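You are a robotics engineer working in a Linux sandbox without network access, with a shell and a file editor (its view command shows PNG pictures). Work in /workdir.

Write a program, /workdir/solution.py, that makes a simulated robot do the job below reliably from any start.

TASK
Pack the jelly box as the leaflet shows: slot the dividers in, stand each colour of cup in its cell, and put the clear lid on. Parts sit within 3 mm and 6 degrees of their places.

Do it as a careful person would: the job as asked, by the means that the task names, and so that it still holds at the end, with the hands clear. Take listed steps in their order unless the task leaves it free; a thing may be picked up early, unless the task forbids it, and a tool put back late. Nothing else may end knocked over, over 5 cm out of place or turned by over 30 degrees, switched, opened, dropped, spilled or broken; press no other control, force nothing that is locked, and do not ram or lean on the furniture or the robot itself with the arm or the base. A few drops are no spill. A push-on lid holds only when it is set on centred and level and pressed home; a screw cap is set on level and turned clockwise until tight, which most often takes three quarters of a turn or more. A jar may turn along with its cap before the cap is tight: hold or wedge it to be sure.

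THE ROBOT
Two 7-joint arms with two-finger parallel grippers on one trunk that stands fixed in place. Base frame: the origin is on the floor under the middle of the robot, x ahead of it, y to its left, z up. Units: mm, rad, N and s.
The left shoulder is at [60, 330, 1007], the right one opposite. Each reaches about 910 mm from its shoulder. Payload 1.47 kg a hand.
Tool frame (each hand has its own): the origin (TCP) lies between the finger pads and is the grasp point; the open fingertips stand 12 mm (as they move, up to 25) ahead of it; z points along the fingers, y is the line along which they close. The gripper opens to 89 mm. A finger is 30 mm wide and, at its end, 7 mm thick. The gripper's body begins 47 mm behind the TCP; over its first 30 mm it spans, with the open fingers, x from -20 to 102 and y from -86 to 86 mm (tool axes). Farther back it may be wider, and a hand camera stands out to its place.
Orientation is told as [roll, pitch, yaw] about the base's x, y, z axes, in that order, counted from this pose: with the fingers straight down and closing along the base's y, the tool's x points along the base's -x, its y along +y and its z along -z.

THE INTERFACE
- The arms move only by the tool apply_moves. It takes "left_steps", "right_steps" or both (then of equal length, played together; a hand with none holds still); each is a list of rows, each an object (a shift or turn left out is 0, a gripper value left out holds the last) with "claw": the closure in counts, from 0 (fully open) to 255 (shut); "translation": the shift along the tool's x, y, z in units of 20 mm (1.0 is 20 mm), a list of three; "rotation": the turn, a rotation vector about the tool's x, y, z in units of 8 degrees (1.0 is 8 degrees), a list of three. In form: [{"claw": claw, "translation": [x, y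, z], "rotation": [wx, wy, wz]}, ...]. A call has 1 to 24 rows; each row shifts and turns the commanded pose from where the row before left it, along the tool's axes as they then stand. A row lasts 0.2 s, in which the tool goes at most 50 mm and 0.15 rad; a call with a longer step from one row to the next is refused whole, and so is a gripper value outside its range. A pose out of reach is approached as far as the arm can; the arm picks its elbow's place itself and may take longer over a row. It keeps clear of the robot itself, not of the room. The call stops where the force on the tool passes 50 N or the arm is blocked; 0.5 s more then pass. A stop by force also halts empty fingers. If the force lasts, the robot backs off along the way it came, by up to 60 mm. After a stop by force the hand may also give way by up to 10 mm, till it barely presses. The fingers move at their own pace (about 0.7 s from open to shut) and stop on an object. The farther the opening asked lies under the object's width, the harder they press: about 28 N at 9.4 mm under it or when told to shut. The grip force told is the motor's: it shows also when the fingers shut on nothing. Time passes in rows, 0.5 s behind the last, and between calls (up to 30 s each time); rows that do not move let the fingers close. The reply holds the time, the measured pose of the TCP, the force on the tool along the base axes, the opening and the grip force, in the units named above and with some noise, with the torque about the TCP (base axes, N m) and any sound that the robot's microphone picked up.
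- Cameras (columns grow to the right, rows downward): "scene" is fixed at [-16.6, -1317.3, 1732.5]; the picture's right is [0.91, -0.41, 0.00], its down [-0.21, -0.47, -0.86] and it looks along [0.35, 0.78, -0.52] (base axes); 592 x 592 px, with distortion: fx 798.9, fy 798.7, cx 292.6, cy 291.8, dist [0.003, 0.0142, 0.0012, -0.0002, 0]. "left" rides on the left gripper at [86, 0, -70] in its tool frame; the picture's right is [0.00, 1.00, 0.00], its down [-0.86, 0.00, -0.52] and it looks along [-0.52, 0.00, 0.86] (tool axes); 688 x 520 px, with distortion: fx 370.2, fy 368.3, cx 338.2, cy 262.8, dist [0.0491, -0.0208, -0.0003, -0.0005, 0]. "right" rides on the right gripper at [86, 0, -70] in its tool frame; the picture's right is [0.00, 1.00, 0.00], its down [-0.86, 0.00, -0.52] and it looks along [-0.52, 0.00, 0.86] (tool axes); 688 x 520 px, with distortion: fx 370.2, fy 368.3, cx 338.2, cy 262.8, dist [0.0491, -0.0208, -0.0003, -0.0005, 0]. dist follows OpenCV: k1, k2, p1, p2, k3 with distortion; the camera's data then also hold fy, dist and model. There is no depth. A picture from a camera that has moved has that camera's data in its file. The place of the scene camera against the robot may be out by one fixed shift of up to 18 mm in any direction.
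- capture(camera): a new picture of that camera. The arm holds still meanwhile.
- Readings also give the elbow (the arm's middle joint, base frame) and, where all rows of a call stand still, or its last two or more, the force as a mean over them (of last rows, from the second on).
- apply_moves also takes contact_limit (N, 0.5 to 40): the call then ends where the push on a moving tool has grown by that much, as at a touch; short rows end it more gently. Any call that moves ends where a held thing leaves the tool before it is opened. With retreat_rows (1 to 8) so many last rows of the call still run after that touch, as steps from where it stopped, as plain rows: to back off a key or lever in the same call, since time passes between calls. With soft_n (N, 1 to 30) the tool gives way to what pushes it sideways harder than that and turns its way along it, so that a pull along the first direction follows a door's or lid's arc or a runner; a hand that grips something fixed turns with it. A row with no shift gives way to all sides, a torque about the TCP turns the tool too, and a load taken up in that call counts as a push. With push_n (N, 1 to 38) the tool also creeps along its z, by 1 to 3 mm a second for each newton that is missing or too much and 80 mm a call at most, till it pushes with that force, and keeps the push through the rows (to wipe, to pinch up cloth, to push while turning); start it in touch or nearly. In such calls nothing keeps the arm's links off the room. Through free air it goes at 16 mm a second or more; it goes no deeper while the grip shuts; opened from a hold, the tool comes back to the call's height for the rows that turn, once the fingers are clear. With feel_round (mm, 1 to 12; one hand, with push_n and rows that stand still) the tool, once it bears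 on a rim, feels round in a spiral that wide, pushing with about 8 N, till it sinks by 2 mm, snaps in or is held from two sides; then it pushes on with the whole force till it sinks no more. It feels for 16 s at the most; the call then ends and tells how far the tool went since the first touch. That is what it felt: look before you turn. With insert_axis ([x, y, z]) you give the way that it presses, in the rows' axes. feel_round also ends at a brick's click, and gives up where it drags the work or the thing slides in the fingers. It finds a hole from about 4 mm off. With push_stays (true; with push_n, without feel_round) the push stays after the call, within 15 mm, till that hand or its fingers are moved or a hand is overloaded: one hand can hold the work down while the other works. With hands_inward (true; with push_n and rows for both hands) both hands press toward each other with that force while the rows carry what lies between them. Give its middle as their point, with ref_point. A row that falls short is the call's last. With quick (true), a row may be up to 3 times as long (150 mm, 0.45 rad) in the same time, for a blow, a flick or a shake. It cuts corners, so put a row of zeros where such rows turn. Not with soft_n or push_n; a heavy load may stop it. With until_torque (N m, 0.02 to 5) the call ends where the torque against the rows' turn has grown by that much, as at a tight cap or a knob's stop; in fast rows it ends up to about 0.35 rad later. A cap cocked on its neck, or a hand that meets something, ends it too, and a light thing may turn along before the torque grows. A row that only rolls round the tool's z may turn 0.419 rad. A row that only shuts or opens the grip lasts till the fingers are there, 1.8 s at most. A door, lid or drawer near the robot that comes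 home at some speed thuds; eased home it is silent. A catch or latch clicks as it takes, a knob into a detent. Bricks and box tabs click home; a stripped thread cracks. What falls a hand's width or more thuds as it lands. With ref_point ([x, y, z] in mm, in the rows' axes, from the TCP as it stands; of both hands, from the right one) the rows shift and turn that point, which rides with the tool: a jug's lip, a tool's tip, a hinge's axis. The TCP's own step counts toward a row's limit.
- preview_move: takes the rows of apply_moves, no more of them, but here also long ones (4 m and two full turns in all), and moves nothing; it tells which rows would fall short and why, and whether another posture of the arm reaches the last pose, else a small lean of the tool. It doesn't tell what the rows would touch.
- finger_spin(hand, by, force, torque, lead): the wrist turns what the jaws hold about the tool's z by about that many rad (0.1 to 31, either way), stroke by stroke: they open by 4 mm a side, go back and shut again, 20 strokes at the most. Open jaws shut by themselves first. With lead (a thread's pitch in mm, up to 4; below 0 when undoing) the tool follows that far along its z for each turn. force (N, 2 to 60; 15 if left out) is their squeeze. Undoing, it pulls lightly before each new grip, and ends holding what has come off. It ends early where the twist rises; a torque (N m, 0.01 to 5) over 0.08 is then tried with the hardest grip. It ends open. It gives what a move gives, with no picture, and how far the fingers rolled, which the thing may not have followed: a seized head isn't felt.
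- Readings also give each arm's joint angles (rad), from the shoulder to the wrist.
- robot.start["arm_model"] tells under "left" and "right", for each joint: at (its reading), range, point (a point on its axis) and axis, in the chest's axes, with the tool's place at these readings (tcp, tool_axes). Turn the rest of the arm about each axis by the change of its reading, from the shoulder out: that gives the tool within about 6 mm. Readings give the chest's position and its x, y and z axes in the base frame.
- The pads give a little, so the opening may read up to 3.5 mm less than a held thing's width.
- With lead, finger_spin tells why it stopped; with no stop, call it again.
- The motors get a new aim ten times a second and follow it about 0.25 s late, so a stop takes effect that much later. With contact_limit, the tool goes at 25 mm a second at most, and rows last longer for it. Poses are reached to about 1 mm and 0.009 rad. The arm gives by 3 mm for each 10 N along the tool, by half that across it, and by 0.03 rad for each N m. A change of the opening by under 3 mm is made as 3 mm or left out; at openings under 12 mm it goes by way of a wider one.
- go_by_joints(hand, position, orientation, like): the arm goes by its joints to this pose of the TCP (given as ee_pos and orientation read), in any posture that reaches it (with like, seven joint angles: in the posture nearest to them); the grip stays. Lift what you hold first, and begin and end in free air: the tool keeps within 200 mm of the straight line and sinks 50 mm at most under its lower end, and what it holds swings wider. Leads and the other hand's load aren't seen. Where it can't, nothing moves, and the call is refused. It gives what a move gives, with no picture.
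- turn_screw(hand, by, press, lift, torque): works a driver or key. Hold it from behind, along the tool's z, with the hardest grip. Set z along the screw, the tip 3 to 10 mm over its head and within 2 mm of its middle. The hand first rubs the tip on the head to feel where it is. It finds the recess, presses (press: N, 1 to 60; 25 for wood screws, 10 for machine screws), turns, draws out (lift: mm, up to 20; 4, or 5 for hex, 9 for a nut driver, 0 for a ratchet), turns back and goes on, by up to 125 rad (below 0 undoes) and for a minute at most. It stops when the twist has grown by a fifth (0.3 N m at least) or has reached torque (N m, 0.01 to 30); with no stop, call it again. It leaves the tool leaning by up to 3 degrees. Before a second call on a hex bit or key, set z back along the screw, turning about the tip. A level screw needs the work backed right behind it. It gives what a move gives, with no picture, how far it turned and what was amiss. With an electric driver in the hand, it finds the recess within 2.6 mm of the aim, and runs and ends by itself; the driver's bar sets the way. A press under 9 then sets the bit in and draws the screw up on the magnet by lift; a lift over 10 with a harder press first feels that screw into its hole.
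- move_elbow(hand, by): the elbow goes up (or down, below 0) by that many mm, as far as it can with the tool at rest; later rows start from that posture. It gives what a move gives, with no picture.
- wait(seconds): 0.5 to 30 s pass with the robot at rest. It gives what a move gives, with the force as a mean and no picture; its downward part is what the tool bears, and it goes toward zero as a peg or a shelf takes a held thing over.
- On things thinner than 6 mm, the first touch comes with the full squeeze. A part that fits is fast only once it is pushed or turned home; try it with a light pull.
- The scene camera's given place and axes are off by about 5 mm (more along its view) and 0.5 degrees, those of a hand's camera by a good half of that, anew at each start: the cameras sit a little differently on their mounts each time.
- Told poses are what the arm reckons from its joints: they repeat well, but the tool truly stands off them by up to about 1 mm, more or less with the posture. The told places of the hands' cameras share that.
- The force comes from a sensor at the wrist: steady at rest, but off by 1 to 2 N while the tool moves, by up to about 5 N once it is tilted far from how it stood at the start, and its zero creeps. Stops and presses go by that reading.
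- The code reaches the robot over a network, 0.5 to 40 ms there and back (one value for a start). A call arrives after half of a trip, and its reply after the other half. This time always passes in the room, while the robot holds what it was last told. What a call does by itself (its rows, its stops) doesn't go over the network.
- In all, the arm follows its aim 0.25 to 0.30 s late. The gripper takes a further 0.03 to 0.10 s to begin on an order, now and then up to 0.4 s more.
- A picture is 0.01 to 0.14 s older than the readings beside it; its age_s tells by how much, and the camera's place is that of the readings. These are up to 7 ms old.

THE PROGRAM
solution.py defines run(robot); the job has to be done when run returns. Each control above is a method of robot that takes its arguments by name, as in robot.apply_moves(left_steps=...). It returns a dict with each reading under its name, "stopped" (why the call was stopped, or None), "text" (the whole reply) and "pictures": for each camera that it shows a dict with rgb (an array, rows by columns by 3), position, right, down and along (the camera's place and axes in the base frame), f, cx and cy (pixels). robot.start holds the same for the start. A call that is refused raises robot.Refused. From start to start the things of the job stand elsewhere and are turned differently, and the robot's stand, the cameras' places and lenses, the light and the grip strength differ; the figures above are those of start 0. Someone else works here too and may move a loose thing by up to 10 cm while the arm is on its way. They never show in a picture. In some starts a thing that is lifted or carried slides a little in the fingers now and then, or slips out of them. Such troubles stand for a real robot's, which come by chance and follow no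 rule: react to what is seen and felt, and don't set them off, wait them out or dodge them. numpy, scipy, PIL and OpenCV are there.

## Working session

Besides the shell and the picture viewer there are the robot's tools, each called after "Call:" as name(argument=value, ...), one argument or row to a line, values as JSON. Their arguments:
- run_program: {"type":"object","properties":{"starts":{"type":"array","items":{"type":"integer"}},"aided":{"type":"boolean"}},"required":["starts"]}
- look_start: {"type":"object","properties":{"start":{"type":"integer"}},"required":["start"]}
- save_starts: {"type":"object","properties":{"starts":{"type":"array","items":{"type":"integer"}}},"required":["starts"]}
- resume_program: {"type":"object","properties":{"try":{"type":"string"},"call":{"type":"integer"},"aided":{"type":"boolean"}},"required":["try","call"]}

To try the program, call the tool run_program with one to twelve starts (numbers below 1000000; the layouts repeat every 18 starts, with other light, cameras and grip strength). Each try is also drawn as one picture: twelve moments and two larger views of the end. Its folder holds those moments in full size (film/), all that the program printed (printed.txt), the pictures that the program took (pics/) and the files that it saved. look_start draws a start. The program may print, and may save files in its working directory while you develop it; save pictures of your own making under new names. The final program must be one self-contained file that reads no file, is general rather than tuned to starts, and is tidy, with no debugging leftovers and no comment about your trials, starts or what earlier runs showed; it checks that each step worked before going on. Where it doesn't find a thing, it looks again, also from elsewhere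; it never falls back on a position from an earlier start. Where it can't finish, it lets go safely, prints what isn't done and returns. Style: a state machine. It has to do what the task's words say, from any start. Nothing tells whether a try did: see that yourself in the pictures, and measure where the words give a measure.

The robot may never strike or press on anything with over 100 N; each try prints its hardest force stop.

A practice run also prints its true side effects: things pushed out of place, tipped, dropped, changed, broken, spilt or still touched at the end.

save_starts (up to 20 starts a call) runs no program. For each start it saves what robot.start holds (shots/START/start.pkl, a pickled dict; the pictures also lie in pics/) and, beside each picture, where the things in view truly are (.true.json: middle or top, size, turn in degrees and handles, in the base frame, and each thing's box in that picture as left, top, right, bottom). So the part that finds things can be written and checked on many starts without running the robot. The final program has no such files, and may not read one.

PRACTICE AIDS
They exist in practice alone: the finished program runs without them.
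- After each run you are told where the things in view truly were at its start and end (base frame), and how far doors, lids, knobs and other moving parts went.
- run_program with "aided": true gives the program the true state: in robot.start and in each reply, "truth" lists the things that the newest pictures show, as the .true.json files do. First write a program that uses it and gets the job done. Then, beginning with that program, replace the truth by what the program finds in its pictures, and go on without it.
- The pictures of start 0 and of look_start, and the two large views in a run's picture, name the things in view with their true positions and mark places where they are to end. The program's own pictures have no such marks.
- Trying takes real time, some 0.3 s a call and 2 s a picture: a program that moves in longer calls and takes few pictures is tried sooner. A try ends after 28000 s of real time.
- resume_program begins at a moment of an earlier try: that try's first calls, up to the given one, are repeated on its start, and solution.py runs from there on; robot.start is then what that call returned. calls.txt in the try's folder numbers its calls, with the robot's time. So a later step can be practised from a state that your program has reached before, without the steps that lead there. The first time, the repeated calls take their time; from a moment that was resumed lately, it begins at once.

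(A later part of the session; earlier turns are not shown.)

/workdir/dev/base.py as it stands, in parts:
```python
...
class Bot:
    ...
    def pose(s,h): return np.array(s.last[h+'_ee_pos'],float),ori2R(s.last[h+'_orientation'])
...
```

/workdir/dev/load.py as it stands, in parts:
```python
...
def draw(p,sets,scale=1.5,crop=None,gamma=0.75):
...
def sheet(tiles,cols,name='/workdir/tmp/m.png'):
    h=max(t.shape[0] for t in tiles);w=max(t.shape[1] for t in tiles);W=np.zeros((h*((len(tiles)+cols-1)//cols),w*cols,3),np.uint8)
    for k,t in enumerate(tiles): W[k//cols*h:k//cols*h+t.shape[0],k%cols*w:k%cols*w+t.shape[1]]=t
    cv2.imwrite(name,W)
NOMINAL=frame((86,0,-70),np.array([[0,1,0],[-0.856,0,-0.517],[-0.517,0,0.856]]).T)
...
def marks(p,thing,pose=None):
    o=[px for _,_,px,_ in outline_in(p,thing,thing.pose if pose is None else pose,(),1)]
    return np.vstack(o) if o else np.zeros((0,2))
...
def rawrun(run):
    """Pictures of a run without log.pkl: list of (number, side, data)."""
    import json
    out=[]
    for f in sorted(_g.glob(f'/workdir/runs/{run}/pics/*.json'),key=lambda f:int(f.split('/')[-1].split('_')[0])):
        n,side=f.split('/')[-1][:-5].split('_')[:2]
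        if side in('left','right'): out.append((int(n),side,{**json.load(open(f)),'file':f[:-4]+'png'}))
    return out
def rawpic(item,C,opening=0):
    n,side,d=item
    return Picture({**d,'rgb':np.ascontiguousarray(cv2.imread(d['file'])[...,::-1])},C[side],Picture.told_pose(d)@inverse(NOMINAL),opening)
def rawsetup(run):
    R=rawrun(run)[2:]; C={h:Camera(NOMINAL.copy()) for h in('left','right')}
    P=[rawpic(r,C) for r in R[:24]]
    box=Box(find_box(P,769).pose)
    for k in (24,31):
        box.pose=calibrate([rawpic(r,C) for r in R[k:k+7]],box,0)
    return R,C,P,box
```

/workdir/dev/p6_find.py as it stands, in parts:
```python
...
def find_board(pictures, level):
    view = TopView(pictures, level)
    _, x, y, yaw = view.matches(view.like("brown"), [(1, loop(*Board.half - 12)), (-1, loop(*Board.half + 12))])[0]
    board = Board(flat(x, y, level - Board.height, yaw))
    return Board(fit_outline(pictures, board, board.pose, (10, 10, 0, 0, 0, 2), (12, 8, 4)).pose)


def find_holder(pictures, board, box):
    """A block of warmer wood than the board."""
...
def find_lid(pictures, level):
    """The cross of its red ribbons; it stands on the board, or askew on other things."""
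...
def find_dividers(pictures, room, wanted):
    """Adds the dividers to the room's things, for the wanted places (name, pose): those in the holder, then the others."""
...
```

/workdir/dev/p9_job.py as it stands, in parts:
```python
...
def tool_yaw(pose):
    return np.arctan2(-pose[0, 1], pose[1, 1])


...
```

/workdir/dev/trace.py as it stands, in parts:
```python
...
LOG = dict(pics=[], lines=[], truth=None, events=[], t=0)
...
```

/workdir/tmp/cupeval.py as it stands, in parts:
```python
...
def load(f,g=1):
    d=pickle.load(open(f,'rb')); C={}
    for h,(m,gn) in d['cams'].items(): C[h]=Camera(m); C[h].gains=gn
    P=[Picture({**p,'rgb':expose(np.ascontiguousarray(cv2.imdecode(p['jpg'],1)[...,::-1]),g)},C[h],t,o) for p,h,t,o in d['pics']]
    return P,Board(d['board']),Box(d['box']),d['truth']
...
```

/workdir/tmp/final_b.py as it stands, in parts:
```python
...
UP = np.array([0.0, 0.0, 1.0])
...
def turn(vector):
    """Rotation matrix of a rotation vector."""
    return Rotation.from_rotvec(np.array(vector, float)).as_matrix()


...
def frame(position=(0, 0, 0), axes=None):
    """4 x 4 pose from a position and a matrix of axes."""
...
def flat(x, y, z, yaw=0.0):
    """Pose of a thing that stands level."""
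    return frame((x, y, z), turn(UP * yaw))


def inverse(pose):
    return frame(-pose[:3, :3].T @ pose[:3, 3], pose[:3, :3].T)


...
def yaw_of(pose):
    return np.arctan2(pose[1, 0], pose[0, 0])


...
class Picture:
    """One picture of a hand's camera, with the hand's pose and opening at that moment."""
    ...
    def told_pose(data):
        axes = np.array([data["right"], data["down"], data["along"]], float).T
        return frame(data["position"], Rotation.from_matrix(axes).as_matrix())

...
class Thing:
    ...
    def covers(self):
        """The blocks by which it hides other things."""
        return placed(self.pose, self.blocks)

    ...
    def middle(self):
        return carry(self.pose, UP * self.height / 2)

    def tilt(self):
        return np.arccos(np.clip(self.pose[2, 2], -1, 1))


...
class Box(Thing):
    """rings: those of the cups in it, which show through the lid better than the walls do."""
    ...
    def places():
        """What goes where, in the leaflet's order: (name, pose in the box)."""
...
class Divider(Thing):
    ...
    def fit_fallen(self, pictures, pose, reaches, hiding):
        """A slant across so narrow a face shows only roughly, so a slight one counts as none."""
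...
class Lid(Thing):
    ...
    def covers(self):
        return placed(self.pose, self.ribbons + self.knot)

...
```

Call:
run_program(
  starts=[133,136,137,139,140,141],
  aided=false,
)

```text
start 133: the program ran to its end; ended at 1210 s after 849 calls; force stops 0; side effects: none; picture: runs/023_start133/film.png
truly, at the start (base frame, mm): blue gift box base middle [625.0, -40.0, 784.0], turned -90.0 degrees; long divider middle [499.0, -295.0, 789.0], turned -90.0 degrees; short divider middle [535.0, -235.0, 789.0], turned -90.0 degrees; short divider middle [535.0, -355.0, 789.0], turned -90.0 degrees; short divider middle [571.0, -295.0, 789.0], turned -90.0 degrees; red jelly cup middle [524.0, 34.0, 792.0], turned -34.0 degrees; orange jelly cup middle [427.0, 144.0, 777.0], turned -64.0 degrees; green jelly cup middle [708.0, 315.0, 792.0], turned 150.0 degrees; purple jelly cup middle [521.0, 299.0, 792.0], turned -131.0 degrees; red jelly cup middle [491.0, -50.0, 792.0], turned 59.0 degrees; orange jelly cup middle [711.0, 242.0, 792.0], turned -103.0 degrees; green jelly cup middle [536.0, 136.0, 792.0], turned -12.0 degrees; purple jelly cup middle [792.0, 151.0, 777.0], turned 61.0 degrees; clear lid middle [678.0, -295.0, 808.0], turned -90.0 degrees; divider holder middle [535.0, -295.0, 777.0], turned -90.0 degrees; brown work board middle [605.0, -40.0, 764.0], turned -90.0 degrees
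truly, at the end (base frame, mm): blue gift box base middle [626.0, -40.0, 784.0], turned -90.0 degrees; long divider middle [626.0, -39.0, 788.0], turned -90.0 degrees; short divider middle [626.0, -90.0, 788.0], turned 0.0 degrees; short divider middle [626.0, -39.0, 788.0], turned 0.0 degrees; short divider middle [626.0, 11.0, 788.0], turned 0.0 degrees; red jelly cup middle [652.0, -115.0, 796.0], turned -49.0 degrees; orange jelly cup middle [652.0, -65.0, 796.0], turned -11.0 degrees; green jelly cup middle [651.0, -15.0, 796.0], turned 135.0 degrees; purple jelly cup middle [600.0, -115.0, 796.0], turned 170.0 degrees; red jelly cup middle [601.0, 36.0, 796.0], turned 148.0 degrees; orange jelly cup middle [601.0, -14.0, 796.0], turned -29.0 degrees; green jelly cup middle [601.0, -64.0, 796.0], turned 77.0 degrees; purple jelly cup middle [651.0, 35.0, 796.0], turned 56.0 degrees; clear lid middle [625.0, -40.0, 812.0], turned -90.0 degrees; divider holder middle [535.0, -295.0, 777.0], turned -90.0 degrees
The box is packed and the lid is on.

start 136: the program ran to its end; ended at 1164 s after 822 calls; force stops 0; side effects: none; picture: runs/023_start136/film.png
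truly, at the start (base frame, mm): blue gift box base middle [509.0, 122.0, 784.0], turned -9.0 degrees; long divider middle [399.0, -145.0, 789.0], turned -90.0 degrees; short divider middle [435.0, -85.0, 789.0], turned -90.0 degrees; short divider middle [435.0, -205.0, 789.0], turned -90.0 degrees; short divider middle [471.0, -145.0, 789.0], turned -90.0 degrees; red jelly cup middle [483.0, 359.0, 792.0], turned -140.0 degrees; orange jelly cup middle [425.0, 504.0, 783.0], turned 85.0 degrees; green jelly cup middle [469.0, 268.0, 792.0], turned 98.0 degrees; purple jelly cup middle [519.0, 428.0, 792.0], turned -177.0 degrees; red jelly cup middle [553.0, 320.0, 792.0], turned 46.0 degrees; orange jelly cup middle [524.0, 530.0, 777.0], turned 168.0 degrees; green jelly cup middle [328.0, 395.0, 777.0], turned -91.0 degrees; purple jelly cup middle [368.0, 246.0, 792.0], turned 42.0 degrees; clear lid middle [578.0, -145.0, 808.0], turned -90.0 degrees; divider holder middle [435.0, -145.0, 777.0], turned -90.0 degrees; brown work board middle [505.0, 110.0, 764.0], turned -90.0 degrees
truly, at the end (base frame, mm): blue gift box base middle [510.0, 122.0, 784.0], turned -9.0 degrees; long divider middle [510.0, 122.0, 788.0], turned -9.0 degrees; short divider middle [510.0, 122.0, 788.0], turned -99.0 degrees; short divider middle [460.0, 130.0, 788.0], turned -99.0 degrees; short divider middle [559.0, 114.0, 788.0], turned -99.0 degrees; red jelly cup middle [589.0, 135.0, 796.0], turned -134.0 degrees; orange jelly cup middle [480.0, 101.0, 796.0], turned 1.0 degrees; green jelly cup middle [531.0, 93.0, 796.0], turned 104.0 degrees; purple jelly cup middle [439.0, 158.0, 796.0], turned -174.0 degrees; red jelly cup middle [432.0, 109.0, 796.0], turned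 -8.0 degrees; orange jelly cup middle [538.0, 143.0, 796.0], turned 70.0 degrees; green jelly cup middle [489.0, 151.0, 796.0], turned -132.0 degrees; purple jelly cup middle [581.0, 85.0, 796.0], turned 48.0 degrees; clear lid middle [510.0, 122.0, 812.0], turned -9.0 degrees
The box is packed and the lid is on.

start 137: the program ran to its end; ended at 527 s after 401 calls; force stops 0; side effects: none; picture: runs/023_start137/film.png
truly, at the start (base frame, mm): blue gift box base middle [522.0, 18.0, 784.0], turned -91.0 degrees; long divider middle [392.0, -234.0, 789.0], turned -91.0 degrees; short divider middle [429.0, -175.0, 789.0], turned -91.0 degrees; short divider middle [427.0, -295.0, 789.0], turned -91.0 degrees; short divider middle [464.0, -236.0, 789.0], turned -91.0 degrees; red jelly cup middle [484.0, 257.0, 792.0], turned -3.0 degrees; orange jelly cup middle [379.0, -70.0, 792.0], turned 23.0 degrees; green jelly cup middle [463.0, 430.0, 777.0], turned -8.0 degrees; purple jelly cup middle [600.0, 389.0, 792.0], turned -104.0 degrees; red jelly cup middle [399.0, 91.0, 792.0], turned -70.0 degrees; orange jelly cup middle [401.0, 319.0, 792.0], turned -6.0 degrees; green jelly cup middle [327.0, 261.0, 777.0], turned -89.0 degrees; purple jelly cup middle [594.0, 260.0, 792.0], turned -51.0 degrees; clear lid middle [571.0, -238.0, 808.0], turned -91.0 degrees; divider holder middle [428.0, -235.0, 777.0], turned -91.0 degrees; brown work board middle [502.0, 19.0, 764.0], turned -91.0 degrees
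truly, at the end (base frame, mm): blue gift box base middle [453.0, -11.0, 812.0], turned 75.0 degrees; long divider middle [357.0, -233.0, 770.0], turned -91.0 degrees; short divider middle [429.0, -175.0, 789.0], turned -91.0 degrees; short divider middle [427.0, -295.0, 789.0], turned -91.0 degrees; short divider middle [464.0, -236.0, 789.0], turned -91.0 degrees; red jelly cup middle [484.0, 257.0, 792.0], turned -3.0 degrees; orange jelly cup middle [379.0, -70.0, 792.0], turned 23.0 degrees; green jelly cup middle [463.0, 430.0, 777.0], turned -8.0 degrees; purple jelly cup middle [600.0, 389.0, 792.0], turned -104.0 degrees; red jelly cup middle [397.0, 91.0, 792.0], turned -70.0 degrees; orange jelly cup middle [401.0, 319.0, 792.0], turned -6.0 degrees; green jelly cup middle [327.0, 261.0, 777.0], turned -89.0 degrees; purple jelly cup middle [594.0, 260.0, 792.0], turned -51.0 degrees; clear lid middle [571.0, -238.0, 808.0], turned -91.0 degrees; divider holder middle [428.0, -235.0, 777.0], turned -91.0 degrees
truly, parts that move: upper blank right front tab turns from 90 (shut) to 0 (open) degrees: -0 at the start, -0 to -0 on the way, -0 at the end
setback: the long divider has slipped out of the fingers
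setback: the box is not where it was
setback: the box is not where it was
setback: the box is not where it was
setback: something is in the way of the long divider
setback: something is in the way of the long divider
setback: something is in the way of the long divider
setback: something is in the way of the long divider
Not done: long divider, short divider, short divider, short divider, purple cup, green cup, orange cup, red cup, red cup, orange cup, green cup, purple cup, lid

start 139: the program ran to its end; ended at 1221 s after 894 calls; force stops 0; side effects: none; picture: runs/023_start139/film.png
truly, at the start (base frame, mm): blue gift box base middle [575.0, 10.0, 784.0], turned -90.0 degrees; long divider middle [449.0, -245.0, 789.0], turned -90.0 degrees; short divider middle [485.0, -185.0, 789.0], turned -90.0 degrees; short divider middle [485.0, -305.0, 789.0], turned -90.0 degrees; short divider middle [521.0, -245.0, 789.0], turned -90.0 degrees; red jelly cup middle [374.0, 164.0, 777.0], turned 98.0 degrees; orange jelly cup middle [606.0, 186.0, 792.0], turned -87.0 degrees; green jelly cup middle [633.0, 343.0, 792.0], turned 96.0 degrees; purple jelly cup middle [668.0, 279.0, 792.0], turned 90.0 degrees; red jelly cup middle [433.0, -21.0, 792.0], turned 34.0 degrees; orange jelly cup middle [438.0, 302.0, 792.0], turned 113.0 degrees; green jelly cup middle [621.0, 431.0, 777.0], turned -154.0 degrees; purple jelly cup middle [673.0, 210.0, 792.0], turned -82.0 degrees; clear lid middle [646.0, -272.0, 808.0], turned 91.0 degrees; divider holder middle [485.0, -245.0, 777.0], turned -90.0 degrees; brown work board middle [555.0, 10.0, 764.0], turned -90.0 degrees
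truly, at the end (base frame, mm): blue gift box base middle [576.0, 11.0, 784.0], turned -90.0 degrees; long divider middle [576.0, 11.0, 788.0], turned -90.0 degrees; short divider middle [575.0, 61.0, 788.0], turned 1.0 degrees; short divider middle [576.0, 11.0, 788.0], turned 0.0 degrees; short divider middle [576.0, -40.0, 788.0], turned 0.0 degrees; red jelly cup middle [602.0, -64.0, 796.0], turned -78.0 degrees; orange jelly cup middle [551.0, 36.0, 796.0], turned -177.0 degrees; green jelly cup middle [551.0, -14.0, 796.0], turned 11.0 degrees; purple jelly cup middle [600.0, 86.0, 796.0], turned 76.0 degrees; red jelly cup middle [550.0, 86.0, 796.0], turned 124.0 degrees; orange jelly cup middle [601.0, -14.0, 796.0], turned 115.0 degrees; green jelly cup middle [601.0, 36.0, 796.0], turned -102.0 degrees; purple jelly cup middle [551.0, -65.0, 796.0], turned -52.0 degrees; clear lid middle [576.0, 11.0, 812.0], turned 90.0 degrees; divider holder middle [485.0, -245.0, 777.0], turned -90.0 degrees
truly, parts that move: upper blank right front tab turns from 90 (shut) to 0 (open) degrees: -0 at the start, -0 to -0 on the way, -0 at the end
setback: the fingers missed the green cup
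The box is packed and the lid is on.

start 140: the program ran to its end; ended at 1418 s after 1016 calls; force stops 0; side effects: none; picture: runs/023_start140/film.png
truly, at the start (base frame, mm): blue gift box base middle [682.0, 110.0, 784.0], turned 16.0 degrees; long divider middle [599.0, -145.0, 789.0], turned -90.0 degrees; short divider middle [635.0, -85.0, 789.0], turned -90.0 degrees; short divider middle [635.0, -205.0, 789.0], turned -90.0 degrees; short divider middle [671.0, -145.0, 789.0], turned -90.0 degrees; red jelly cup middle [633.0, 240.0, 792.0], turned 72.0 degrees; orange jelly cup middle [579.0, 394.0, 792.0], turned -111.0 degrees; green jelly cup middle [521.0, 277.0, 777.0], turned -64.0 degrees; purple jelly cup middle [726.0, 262.0, 792.0], turned 169.0 degrees; red jelly cup middle [610.0, 479.0, 792.0], turned 90.0 degrees; orange jelly cup middle [748.0, 369.0, 792.0], turned 65.0 degrees; green jelly cup middle [649.0, 309.0, 792.0], turned 168.0 degrees; purple jelly cup middle [826.0, 423.0, 792.0], turned -126.0 degrees; clear lid middle [778.0, -145.0, 808.0], turned -90.0 degrees; divider holder middle [635.0, -145.0, 777.0], turned -90.0 degrees; brown work board middle [705.0, 110.0, 764.0], turned -90.0 degrees
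truly, at the end (base frame, mm): blue gift box base middle [683.0, 110.0, 784.0], turned 16.0 degrees; long divider middle [683.0, 110.0, 788.0], turned 16.0 degrees; short divider middle [731.0, 124.0, 788.0], turned -74.0 degrees; short divider middle [683.0, 110.0, 788.0], turned -74.0 degrees; short divider middle [635.0, 95.0, 788.0], turned -74.0 degrees; red jelly cup middle [748.0, 156.0, 796.0], turned 103.0 degrees; orange jelly cup middle [701.0, 141.0, 796.0], turned -170.0 degrees; green jelly cup middle [715.0, 92.0, 796.0], turned 50.0 degrees; purple jelly cup middle [604.0, 113.0, 796.0], turned -175.0 degrees; red jelly cup middle [618.0, 64.0, 796.0], turned 92.0 degrees; orange jelly cup middle [666.0, 78.0, 796.0], turned 21.0 degrees; green jelly cup middle [652.0, 127.0, 796.0], turned 109.0 degrees; purple jelly cup middle [763.0, 107.0, 796.0], turned -170.0 degrees; clear lid middle [684.0, 110.0, 812.0], turned 16.0 degrees
setback: the short divider has slipped out of the fingers
setback: the short divider has slipped out of the fingers
The box is packed and the lid is on.

start 141: the program ran to its end; ended at 1193 s after 833 calls; force stops 0; side effects: none; picture: runs/023_start141/film.png
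truly, at the start (base frame, mm): blue gift box base middle [629.0, 69.0, 784.0], turned -90.0 degrees; long divider middle [503.0, -186.0, 789.0], turned -90.0 degrees; short divider middle [539.0, -126.0, 789.0], turned -90.0 degrees; short divider middle [540.0, -246.0, 789.0], turned -90.0 degrees; short divider middle [575.0, -186.0, 789.0], turned -90.0 degrees; red jelly cup middle [537.0, 485.0, 777.0], turned 148.0 degrees; orange jelly cup middle [419.0, 52.0, 777.0], turned -65.0 degrees; green jelly cup middle [577.0, 267.0, 792.0], turned 130.0 degrees; purple jelly cup middle [600.0, 373.0, 792.0], turned -177.0 degrees; red jelly cup middle [701.0, 433.0, 792.0], turned -63.0 degrees; orange jelly cup middle [721.0, 246.0, 792.0], turned 161.0 degrees; green jelly cup middle [475.0, 381.0, 792.0], turned 61.0 degrees; purple jelly cup middle [432.0, 298.0, 777.0], turned -63.0 degrees; clear lid middle [682.0, -186.0, 808.0], turned -90.0 degrees; divider holder middle [539.0, -186.0, 777.0], turned -90.0 degrees; brown work board middle [609.0, 69.0, 764.0], turned -90.0 degrees
truly, at the end (base frame, mm): blue gift box base middle [631.0, 69.0, 784.0], turned -90.0 degrees; long divider middle [631.0, 69.0, 788.0], turned 90.0 degrees; short divider middle [631.0, 119.0, 788.0], turned 0.0 degrees; short divider middle [631.0, 69.0, 788.0], turned -1.0 degrees; short divider middle [630.0, 19.0, 788.0], turned -1.0 degrees; red jelly cup middle [656.0, -6.0, 796.0], turned 144.0 degrees; orange jelly cup middle [657.0, 43.0, 796.0], turned 121.0 degrees; green jelly cup middle [606.0, 45.0, 796.0], turned 35.0 degrees; purple jelly cup middle [605.0, -6.0, 796.0], turned 109.0 degrees; red jelly cup middle [606.0, 143.0, 796.0], turned -39.0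 degrees; orange jelly cup middle [606.0, 95.0, 796.0], turned 175.0 degrees; green jelly cup middle [656.0, 95.0, 796.0], turned 60.0 degrees; purple jelly cup middle [657.0, 145.0, 796.0], turned 124.0 degrees
The box is packed and the lid is on.
```

```bash
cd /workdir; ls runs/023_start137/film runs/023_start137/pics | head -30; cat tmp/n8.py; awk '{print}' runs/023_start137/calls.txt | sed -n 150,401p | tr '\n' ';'
```

```text
runs/023_start137/film:
00_0s.png
01_23s.png
02_44s.png
03_63s.png
04_97s.png
05_122s.png
06_158s.png
07_230s.png
08_284s.png
09_357s.png
10_443s.png
11_527s.png

runs/023_start137/pics:
000_left.json
000_left.png
000_right.json
000_right.png
000_scene.json
000_scene.png
009_right.json
009_right.png
013_right.json
013_right.png
016_right.json
016_right.png
019_right.json
019_right.png
024_right.json
import sys
exec(open('/workdir/dev/load.py').read())
R=rawrun(sys.argv[1])[2:]
def im(i):
    a=cv2.resize(cv2.imread(R[i][2]['file']),None,fx=.62,fy=.62,interpolation=cv2.INTER_AREA); cv2.putText(a,str(i),(5,20),0,.7,(0,0,255),2); return a
sheet([im(int(i)) for i in sys.argv[2:]],4)
150 205.2 s capture;151 206.4 s apply_moves;152 210.0 s apply_moves;153 212.1 s apply_moves;154 214.7 s apply_moves;155 215.8 s apply_moves;156 217.6 s apply_moves;157 218.8 s apply_moves;158 219.6 s apply_moves;159 220.3 s apply_moves;160 221.9 s go_by_joints;161 223.3 s go_by_joints;162 224.1 s apply_moves;163 224.1 s capture;164 225.1 s apply_moves;165 225.8 s apply_moves;166 225.8 s capture;167 227.2 s go_by_joints;168 228.0 s apply_moves;169 228.0 s capture;170 228.9 s apply_moves;171 229.7 s apply_moves;172 229.7 s capture;173 232.1 s go_by_joints;174 233.7 s apply_moves;175 233.7 s capture;176 234.7 s apply_moves;177 235.4 s apply_moves;178 235.4 s capture;179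 236.7 s go_by_joints;180 237.9 s go_by_joints;181 238.6 s apply_moves;182 238.6 s capture;183 239.6 s apply_moves;184 240.3 s apply_moves;185 240.4 s capture;186 241.8 s go_by_joints;187 243.2 s go_by_joints;188 244.0 s apply_moves;189 244.0 s capture;190 244.9 s apply_moves;191 245.7 s apply_moves;192 245.7 s capture;193 247.8 s go_by_joints;194 249.3 s go_by_joints;195 250.0 s apply_moves;196 252.1 s go_by_joints;197 253.4 s go_by_joints;198 255.0 s apply_moves;199 255.0 s capture;200 255.9 s apply_moves;201 256.7 s apply_moves;202 256.7 s capture;203 258.2 s go_by_joints;204 259.4 s go_by_joints;205 260.1 s apply_moves;206 260.1 s capture;207 261.1 s apply_moves;208 261.9 s apply_moves;209 261.9 s capture;210 263.1 s go_by_joints;211 264.3 s go_by_joints;212 265.1 s apply_moves;213 265.1 s capture;214 266.0 s apply_moves;215 266.8 s apply_moves;216 266.8 s capture;217 269.7 s go_by_joints;218 272.6 s go_by_joints;219 275.4 s go_by_joints;220 276.2 s apply_moves;221 276.2 s capture;222 277.2 s apply_moves;223 277.9 s apply_moves;224 277.9 s capture;225 279.2 s go_by_joints;226 280.4 s go_by_joints;227 281.2 s apply_moves;228 281.2 s capture;229 282.1 s apply_moves;230 282.9 s apply_moves;231 282.9 s capture;232 284.2 s go_by_joints;233 285.7 s go_by_joints;234 286.4 s apply_moves;235 286.4 s capture;236 287.6 s apply_moves;237 288.3 s apply_moves;238 288.3 s capture;239 319.3 s apply_moves;240 321.4 s go_by_joints;241 323.2 s go_by_joints;242 324.0 s apply_moves;243 324.0 s capture;244 326.6 s go_by_joints;245 327.4 s apply_moves;246 327.4 s capture;247 328.6 s go_by_joints;248 329.3 s apply_moves;249 329.3 s capture;250 330.6 s apply_moves;251 334.1 s apply_moves;252 336.3 s apply_moves;253 339.0 s apply_moves;254 340.2 s apply_moves;255 341.9 s apply_moves;256 343.3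 s apply_moves;257 344.3 s go_by_joints;258 345.5 s apply_moves;259 346.2 s apply_moves;260 346.2 s capture;261 347.2 s apply_moves;262 348.5 s go_by_joints;263 349.6 s go_by_joints;264 350.4 s apply_moves;265 350.4 s capture;266 353.2 s go_by_joints;267 353.9 s apply_moves;268 353.9 s capture;269 356.7 s go_by_joints;270 357.9 s apply_moves;271 360.4 s apply_moves;272 362.0 s apply_moves;273 363.1 s apply_moves;274 364.3 s apply_moves;275 365.4 s apply_moves;276 366.4 s apply_moves;277 367.5 s apply_moves;278 368.9 s apply_moves;279 370.6 s apply_moves;280 371.4 s apply_moves;281 372.5 s apply_moves;282 373.3 s apply_moves;283 374.4 s apply_moves;284 375.2 s apply_moves;285 376.4 s apply_moves;286 378.6 s apply_moves;287 380.1 s apply_moves;288 381.5 s apply_moves;289 382.5 s apply_moves;290 385.2 s go_by_joints;291 386.0 s apply_moves;292 386.0 s capture;293 388.7 s go_by_joints;294 389.4 s apply_moves;295 389.4 s capture;296 390.5 s go_by_joints;297 391.3 s apply_moves;298 391.3 s capture;299 392.5 s apply_moves;300 396.1 s apply_moves;301 398.4 s apply_moves;302 401.0 s apply_moves;303 401.9 s apply_moves;304 403.7 s apply_moves;305 405.0 s apply_moves;306 406.0 s go_by_joints;307 407.2 s apply_moves;308 408.0 s apply_moves;309 408.0 s capture;310 409.0 s apply_moves;311 410.6 s go_by_joints;312 411.4 s apply_moves;313 411.4 s capture;314 413.3 s go_by_joints;315 414.9 s apply_moves;316 414.9 s capture;317 417.2 s go_by_joints;318 418.4 s apply_moves;319 420.9 s apply_moves;320 422.5 s apply_moves;321 423.6 s apply_moves;322 424.8 s apply_moves;323 425.9 s apply_moves;324 426.9 s apply_moves;325 428.1 s apply_moves;326 429.4 s apply_moves;327 431.2 s apply_moves;328 431.9 s apply_moves;329 433.1 s apply_moves;330 433.8 s apply_moves;331 435.0 s apply_moves;332 436.8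 s apply_moves;333 438.3 s apply_moves;334 439.7 s apply_moves;335 440.7 s apply_moves;336 443.3 s go_by_joints;337 444.1 s apply_moves;338 444.1 s capture;339 446.7 s go_by_joints;340 447.5 s apply_moves;341 447.5 s capture;342 448.8 s go_by_joints;343 449.6 s apply_moves;344 449.6 s capture;345 450.8 s apply_moves;346 454.4 s apply_moves;347 456.7 s apply_moves;348 459.5 s apply_moves;349 460.6 s apply_moves;350 462.4 s apply_moves;351 463.7 s apply_moves;352 464.7 s go_by_joints;353 465.9 s apply_moves;354 466.6 s apply_moves;355 466.6 s capture;356 467.6 s apply_moves;357 468.9 s go_by_joints;358 470.0 s go_by_joints;359 470.8 s apply_moves;360 470.8 s capture;361 473.6 s go_by_joints;362 474.3 s apply_moves;363 474.3 s capture;364 476.9 s go_by_joints;365 478.8 s go_by_joints;366 479.9 s apply_moves;367 482.8 s apply_moves;368 483.5 s apply_moves;369 484.7 s apply_moves;370 485.4 s apply_moves;371 486.6 s apply_moves;372 487.9 s apply_moves;373 489.1 s go_by_joints;374 490.3 s apply_moves;375 493.1 s apply_moves;376 493.8 s apply_moves;377 495.0 s apply_moves;378 495.7 s apply_moves;379 496.9 s apply_moves;380 498.2 s apply_moves;381 499.5 s go_by_joints;382 500.6 s apply_moves;383 503.4 s apply_moves;384 504.1 s apply_moves;385 505.3 s apply_moves;386 506.1 s apply_moves;387 507.2 s apply_moves;388 508.6 s apply_moves;389 510.0 s go_by_joints;390 511.2 s apply_moves;391 513.9 s apply_moves;392 514.7 s apply_moves;393 515.9 s apply_moves;394 516.6 s apply_moves;395 517.8 s apply_moves;396 519.1 s apply_moves;397 521.1 s apply_moves;398 522.1 s apply_moves;399 523.6 s apply_moves;400 525.5 s go_by_joints;401 527.3 s go_by_joints;
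```

View /workdir/runs/023_start137/film.png

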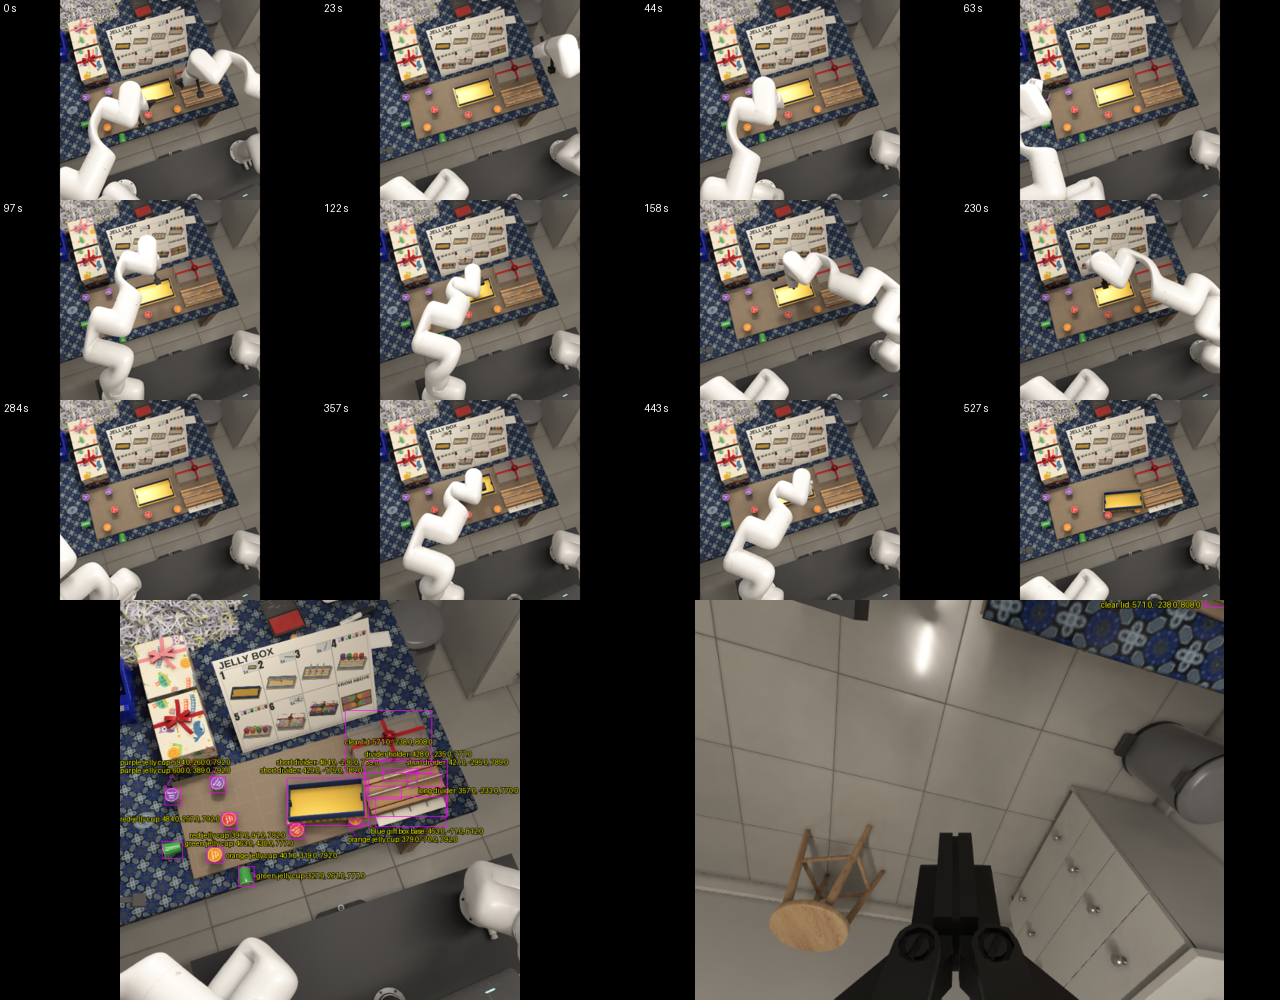

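View /workdir/runs/023_start141/film.png

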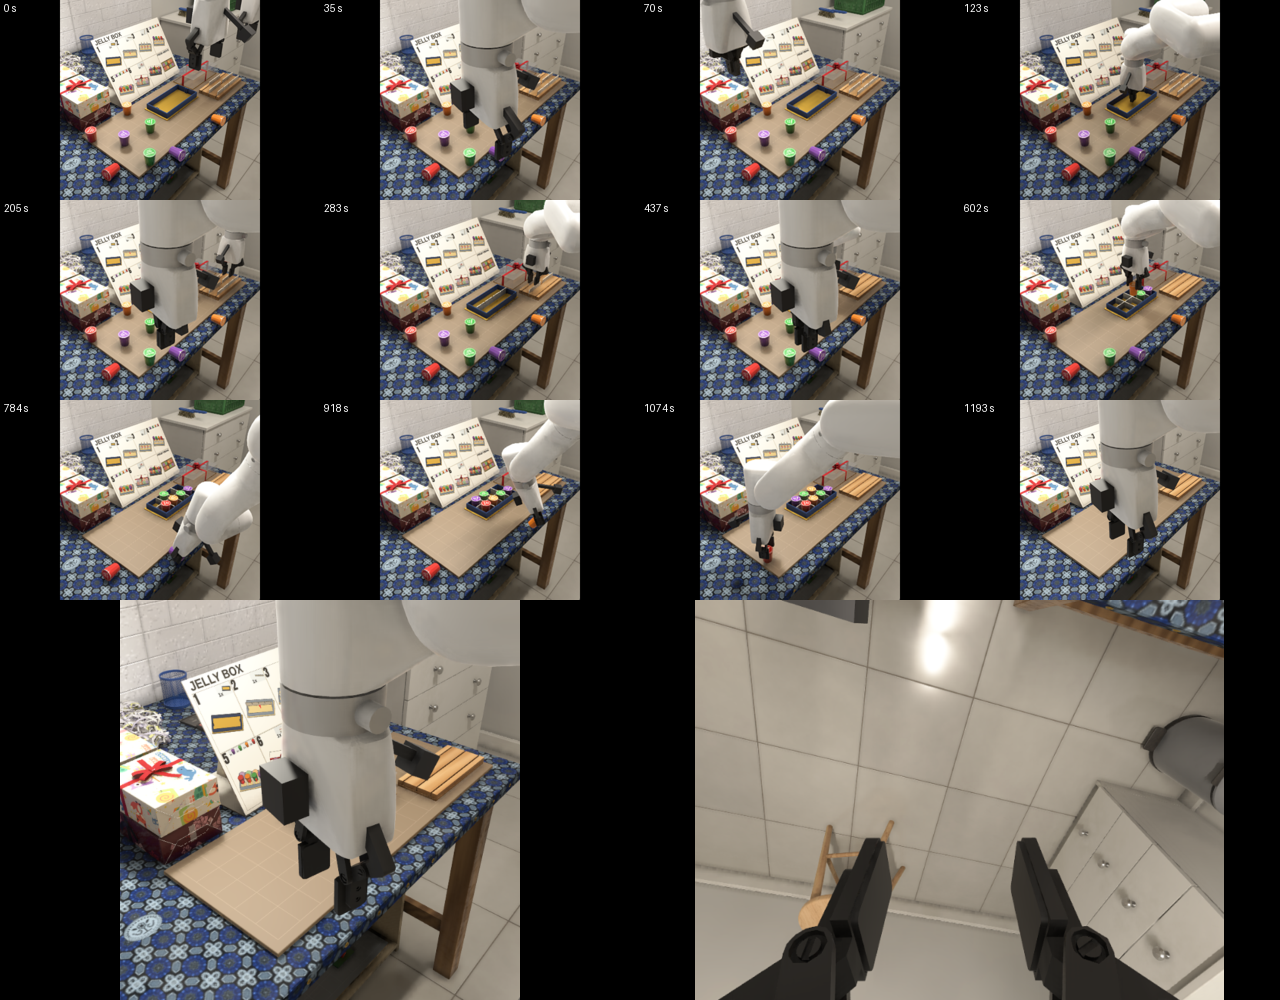

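```bash
cd /workdir; python3 tmp/n8.py 023_start141 -4 -3 -2 -1; cp tmp/m.png tmp/m2.png; python3 - <<'EOF'
exec(open('/workdir/dev/load.py').read())
R=rawrun('023_start137')[2:]
for i in range(36,len(R)):
    t=Picture.told_pose(R[i][2])@inverse(NOMINAL); print(i,R[i][0],R[i][1],t[:3,3],np.degrees(tool_yaw(t)).round(),np.degrees(np.arcsin(t[2,0])).round())
EOF
python3 tmp/n8.py 023_start137 40 41 42 43 67 68 69 70 71 72 73 74 75 76 77 78
```

```text
36 159 right [522.4  19.  936.2] -13.0 -0.0
37 162 right [522.6  18.1 901.2] -13.0 -0.0
38 168 right [ 415.5 -234.4  910.8] -1.0 -0.0
39 171 right [ 391.2 -258.3  910.7] -91.0 0.0
40 174 right [ 392.8 -207.8  880.8] -91.0 -0.0
41 189 right [ 420.1   25.5 1121.2] -0.0 -0.0
42 192 right [ 419.4   75.7 1121.2] -0.0 -0.0
43 195 right [ 559.5   25.9 1120.8] -0.0 -25.0
44 199 right [ 559.3   75.7 1121. ] -0.0 -25.0
45 202 right [ 559.8 -224.2 1121.2] 0.0 -25.0
46 205 right [ 559.2 -174.1 1121. ] 0.0 -25.0
47 209 right [ 609.3 -224.7 1121.3] 0.0 -0.0
48 212 right [ 609.3 -174.7 1121.2] 0.0 -0.0
49 217 right [ 419.1 -224.8 1121.5] 0.0 -0.0
50 220 right [ 419.4 -174.3 1121.2] 0.0 -0.0
51 228 left [ 419.6  226.2 1119.9] 0.0 -0.0
52 231 left [ 419.3  275.4 1119.8] 0.0 -0.0
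53 235 left [ 609.6  225.5 1119.7] 0.0 -0.0
54 238 left [ 609.   275.2 1119.8] 0.0 -0.0
55 242 left [ 559.4  225.6 1119.7] 0.0 -25.0
56 245 left [ 559.6  275.6 1120.2] 0.0 -25.0
57 251 left [ 559.7  495.3 1120.1] -0.0 -25.0
58 254 left [ 559.3  545.7 1119.5] 0.0 -25.0
59 258 left [ 609.6  495.9 1120.1] 0.0 -0.0
60 261 left [ 609.1  545.8 1119.9] 0.0 -0.0
61 266 left [ 419.2  495.4 1120. ] 0.0 -0.0
62 269 left [ 419.7  546.1 1119.5] 0.0 -0.0
63 275 left [445.9   0.2 909.1] 179.0 -0.0
64 278 left [469.4 -23.5 909.6] -91.0 0.0
65 281 left [472.2  27.1 876.2] -91.0 -0.0
66 293 left [507.7  38.9 879.2] -91.0 0.0
67 298 left [ 585.8   40.2 1053.5] -45.0 -0.0
68 301 left [ 466.5   55.7 1053.4] -150.0 0.0
69 327 left [447.8   0.5 905.1] 179.0 0.0
70 330 left [470.8 -23.6 905.2] -91.0 -0.0
71 333 left [472.8  25.4 875.5] -91.0 -0.0
72 345 left [537.4  37.7 877.9] -91.0 -0.0
73 349 left [ 585.3   40.1 1053.2] -45.0 -0.0
74 352 left [ 486.1  -36.7 1053. ] -60.0 0.0
75 376 left [449.1  -1.  905.6] 179.0 0.0
76 379 left [472.1 -24.8 905.4] -91.0 -0.0
77 382 left [473.   25.  875.9] -92.0 0.0
78 393 left [507.9  38.1 878.6] -91.0 -0.0
79 399 left [ 585.7   40.3 1053.7] -45.0 -0.0
80 402 left [ 466.2   56.  1053. ] -150.0 0.0
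```

View /workdir/tmp/m2.png

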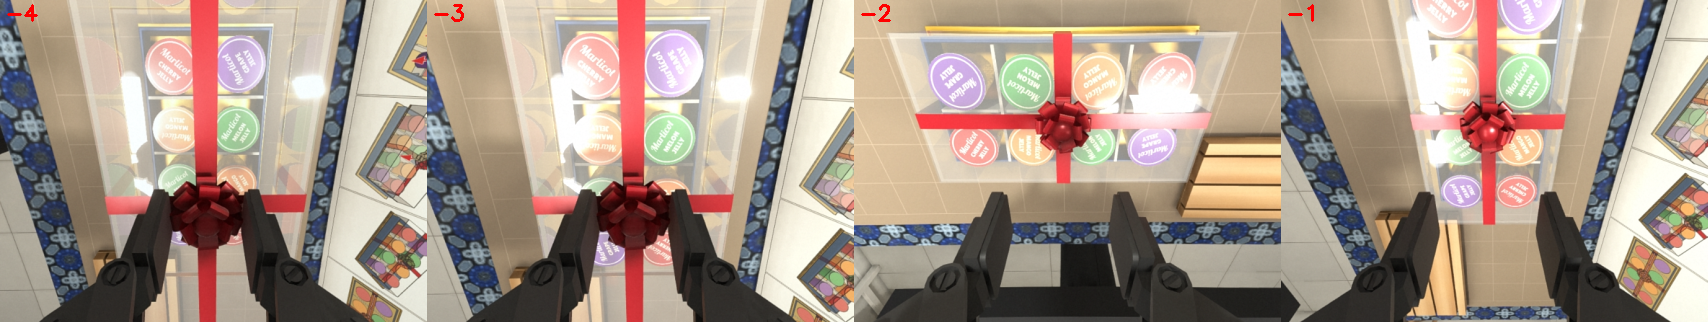

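View /workdir/tmp/m.png

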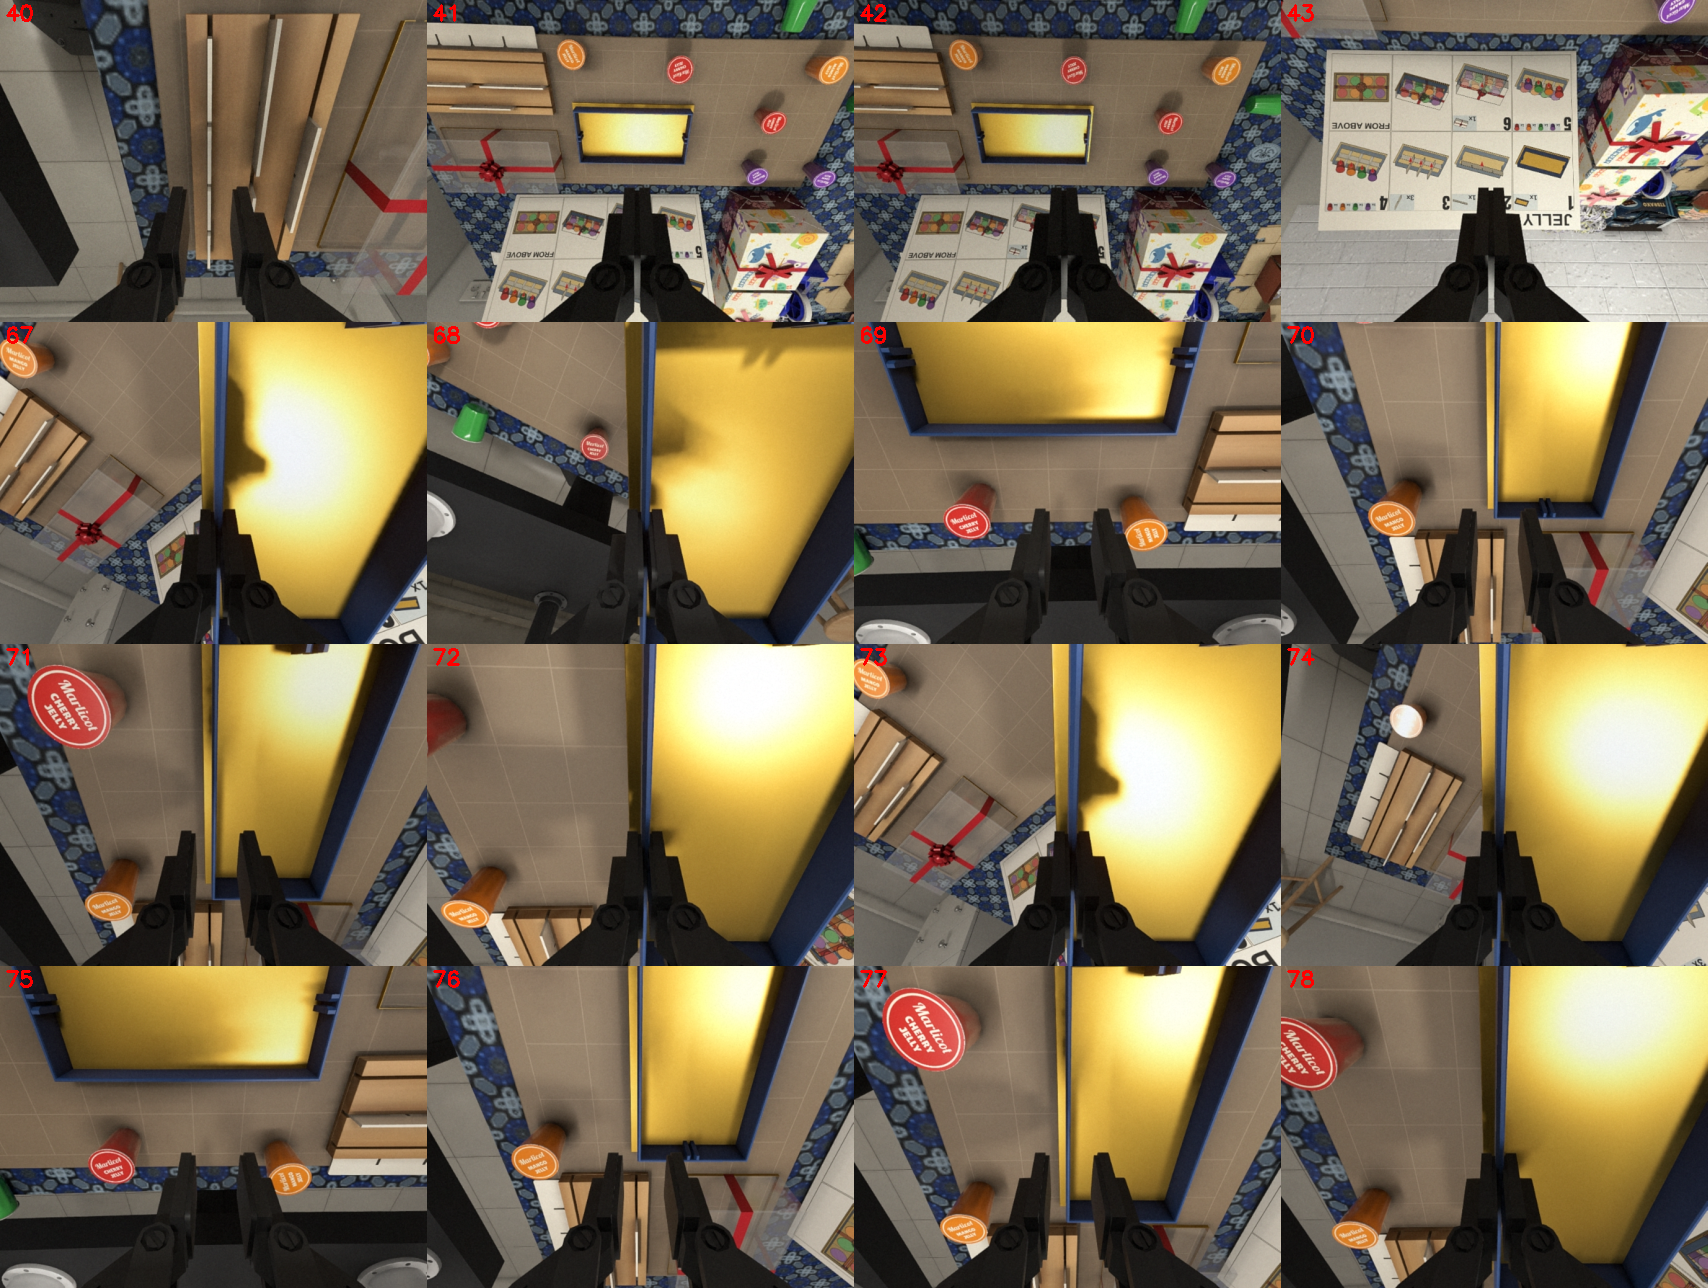

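```bash
cd /workdir; cat > tmp/q1.py <<'EOF'
exec(open('/workdir/dev/load.py').read())
import os
R,C,P0,box=rawsetup('023_start137')
print(box.pose[:3,3],np.degrees(yaw_of(box.pose)))
pickle.dump(({h:(c.mount,c.gains) for h,c in C.items()},box.pose),open('tmp/c137.pkl','wb'))
P=[rawpic(r,C) for r in R[41:63]]
class Rm(Room):
    def __init__(s): s.things=[]; s.clutter=None; s.leeway=0
room=Rm(); room.box=box; room.board=find_board(P,769); room.holder=find_holder(P,room.board,box); room.things=find_lid(P,769); room.floor=760
print('board',room.board.pose[:3,3],np.degrees(yaw_of(room.board.pose)),'holder',room.holder.pose[:3,3])
find_dividers(P,room,[(n,box.pose@p) for n,p in Box.places()])
print('\n'.join(LOG['lines']))
for t in room.things: print(t.name,t.middle(),np.degrees(t.tilt()).round(),np.degrees(yaw_of(t.pose)).round())
true=Divider(flat(357,-233,770.5,np.radians(-91))@frame(axes=turn([np.pi/2,0,0]))@frame(-UP*15),'long divider')
tiles=[]
for i in (0,1,8,9):
    p=P[i]; tiles.append(draw(p,[(marks(p,room.things[-1]),(0,0,255)),(marks(p,true),(0,255,0))],1.2,None,1))
sheet(tiles,2)
f=true.fit_fallen(P,true.pose,(5,4,3),room.covers()); print('true fit',f.share,f.hits,f.seen,Divider(f.pose,'long divider').middle())
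EOF
python3 tmp/q1.py
```

```text
[522.6  19.  769. ] 88.97881555253808
board [503.3  18.7 760. ] 88.98144058884395 holder [ 428. -235.  769.]
0 cal [522.9  18.8 769. ] [1.  0.9 1.  1.  1.  0.9 0.9] [-3.4  0.1  2.7]
0 cal [522.6  19.  769. ] [1. 1. 1. 1. 1. 1. 1.] [ 0.2 -0.2  6.5]
0 sho [0.71, 0.6, 1.0, 1.0]
0 sho [0.26, 0.28, 1.0, 0.95]
0 sho [0.26, 0.28, 0.95, 0.58]
0 lon [0.08, 0.05]
0 in place l 0.05
0 dropped l False 0.43 0.76
0 off flat 27.44
0 dropped l True 0.39 0.78
lid [ 571.2 -237.4  797. ] 0.0 89.0
short divider [ 429.1 -174.9  789.8] 0.0 89.0
short divider [ 427.3 -295.   788.9] 0.0 89.0
short divider [ 464.3 -235.4  789.4] 0.0 89.0
long divider [469.5   0.  791.4] 0.0 89.0
true fit 0.9654510556621881 [116  83   0   0   0   0   0   0 153 151   0   0   0   0   0   0   0   0   0   0   0   0] [119  86   0   0   0   0   0   0 158 158   0   0   0   0   0   0   0   0   0   0   0   0] [ 358.3 -232.9  770.7]
```

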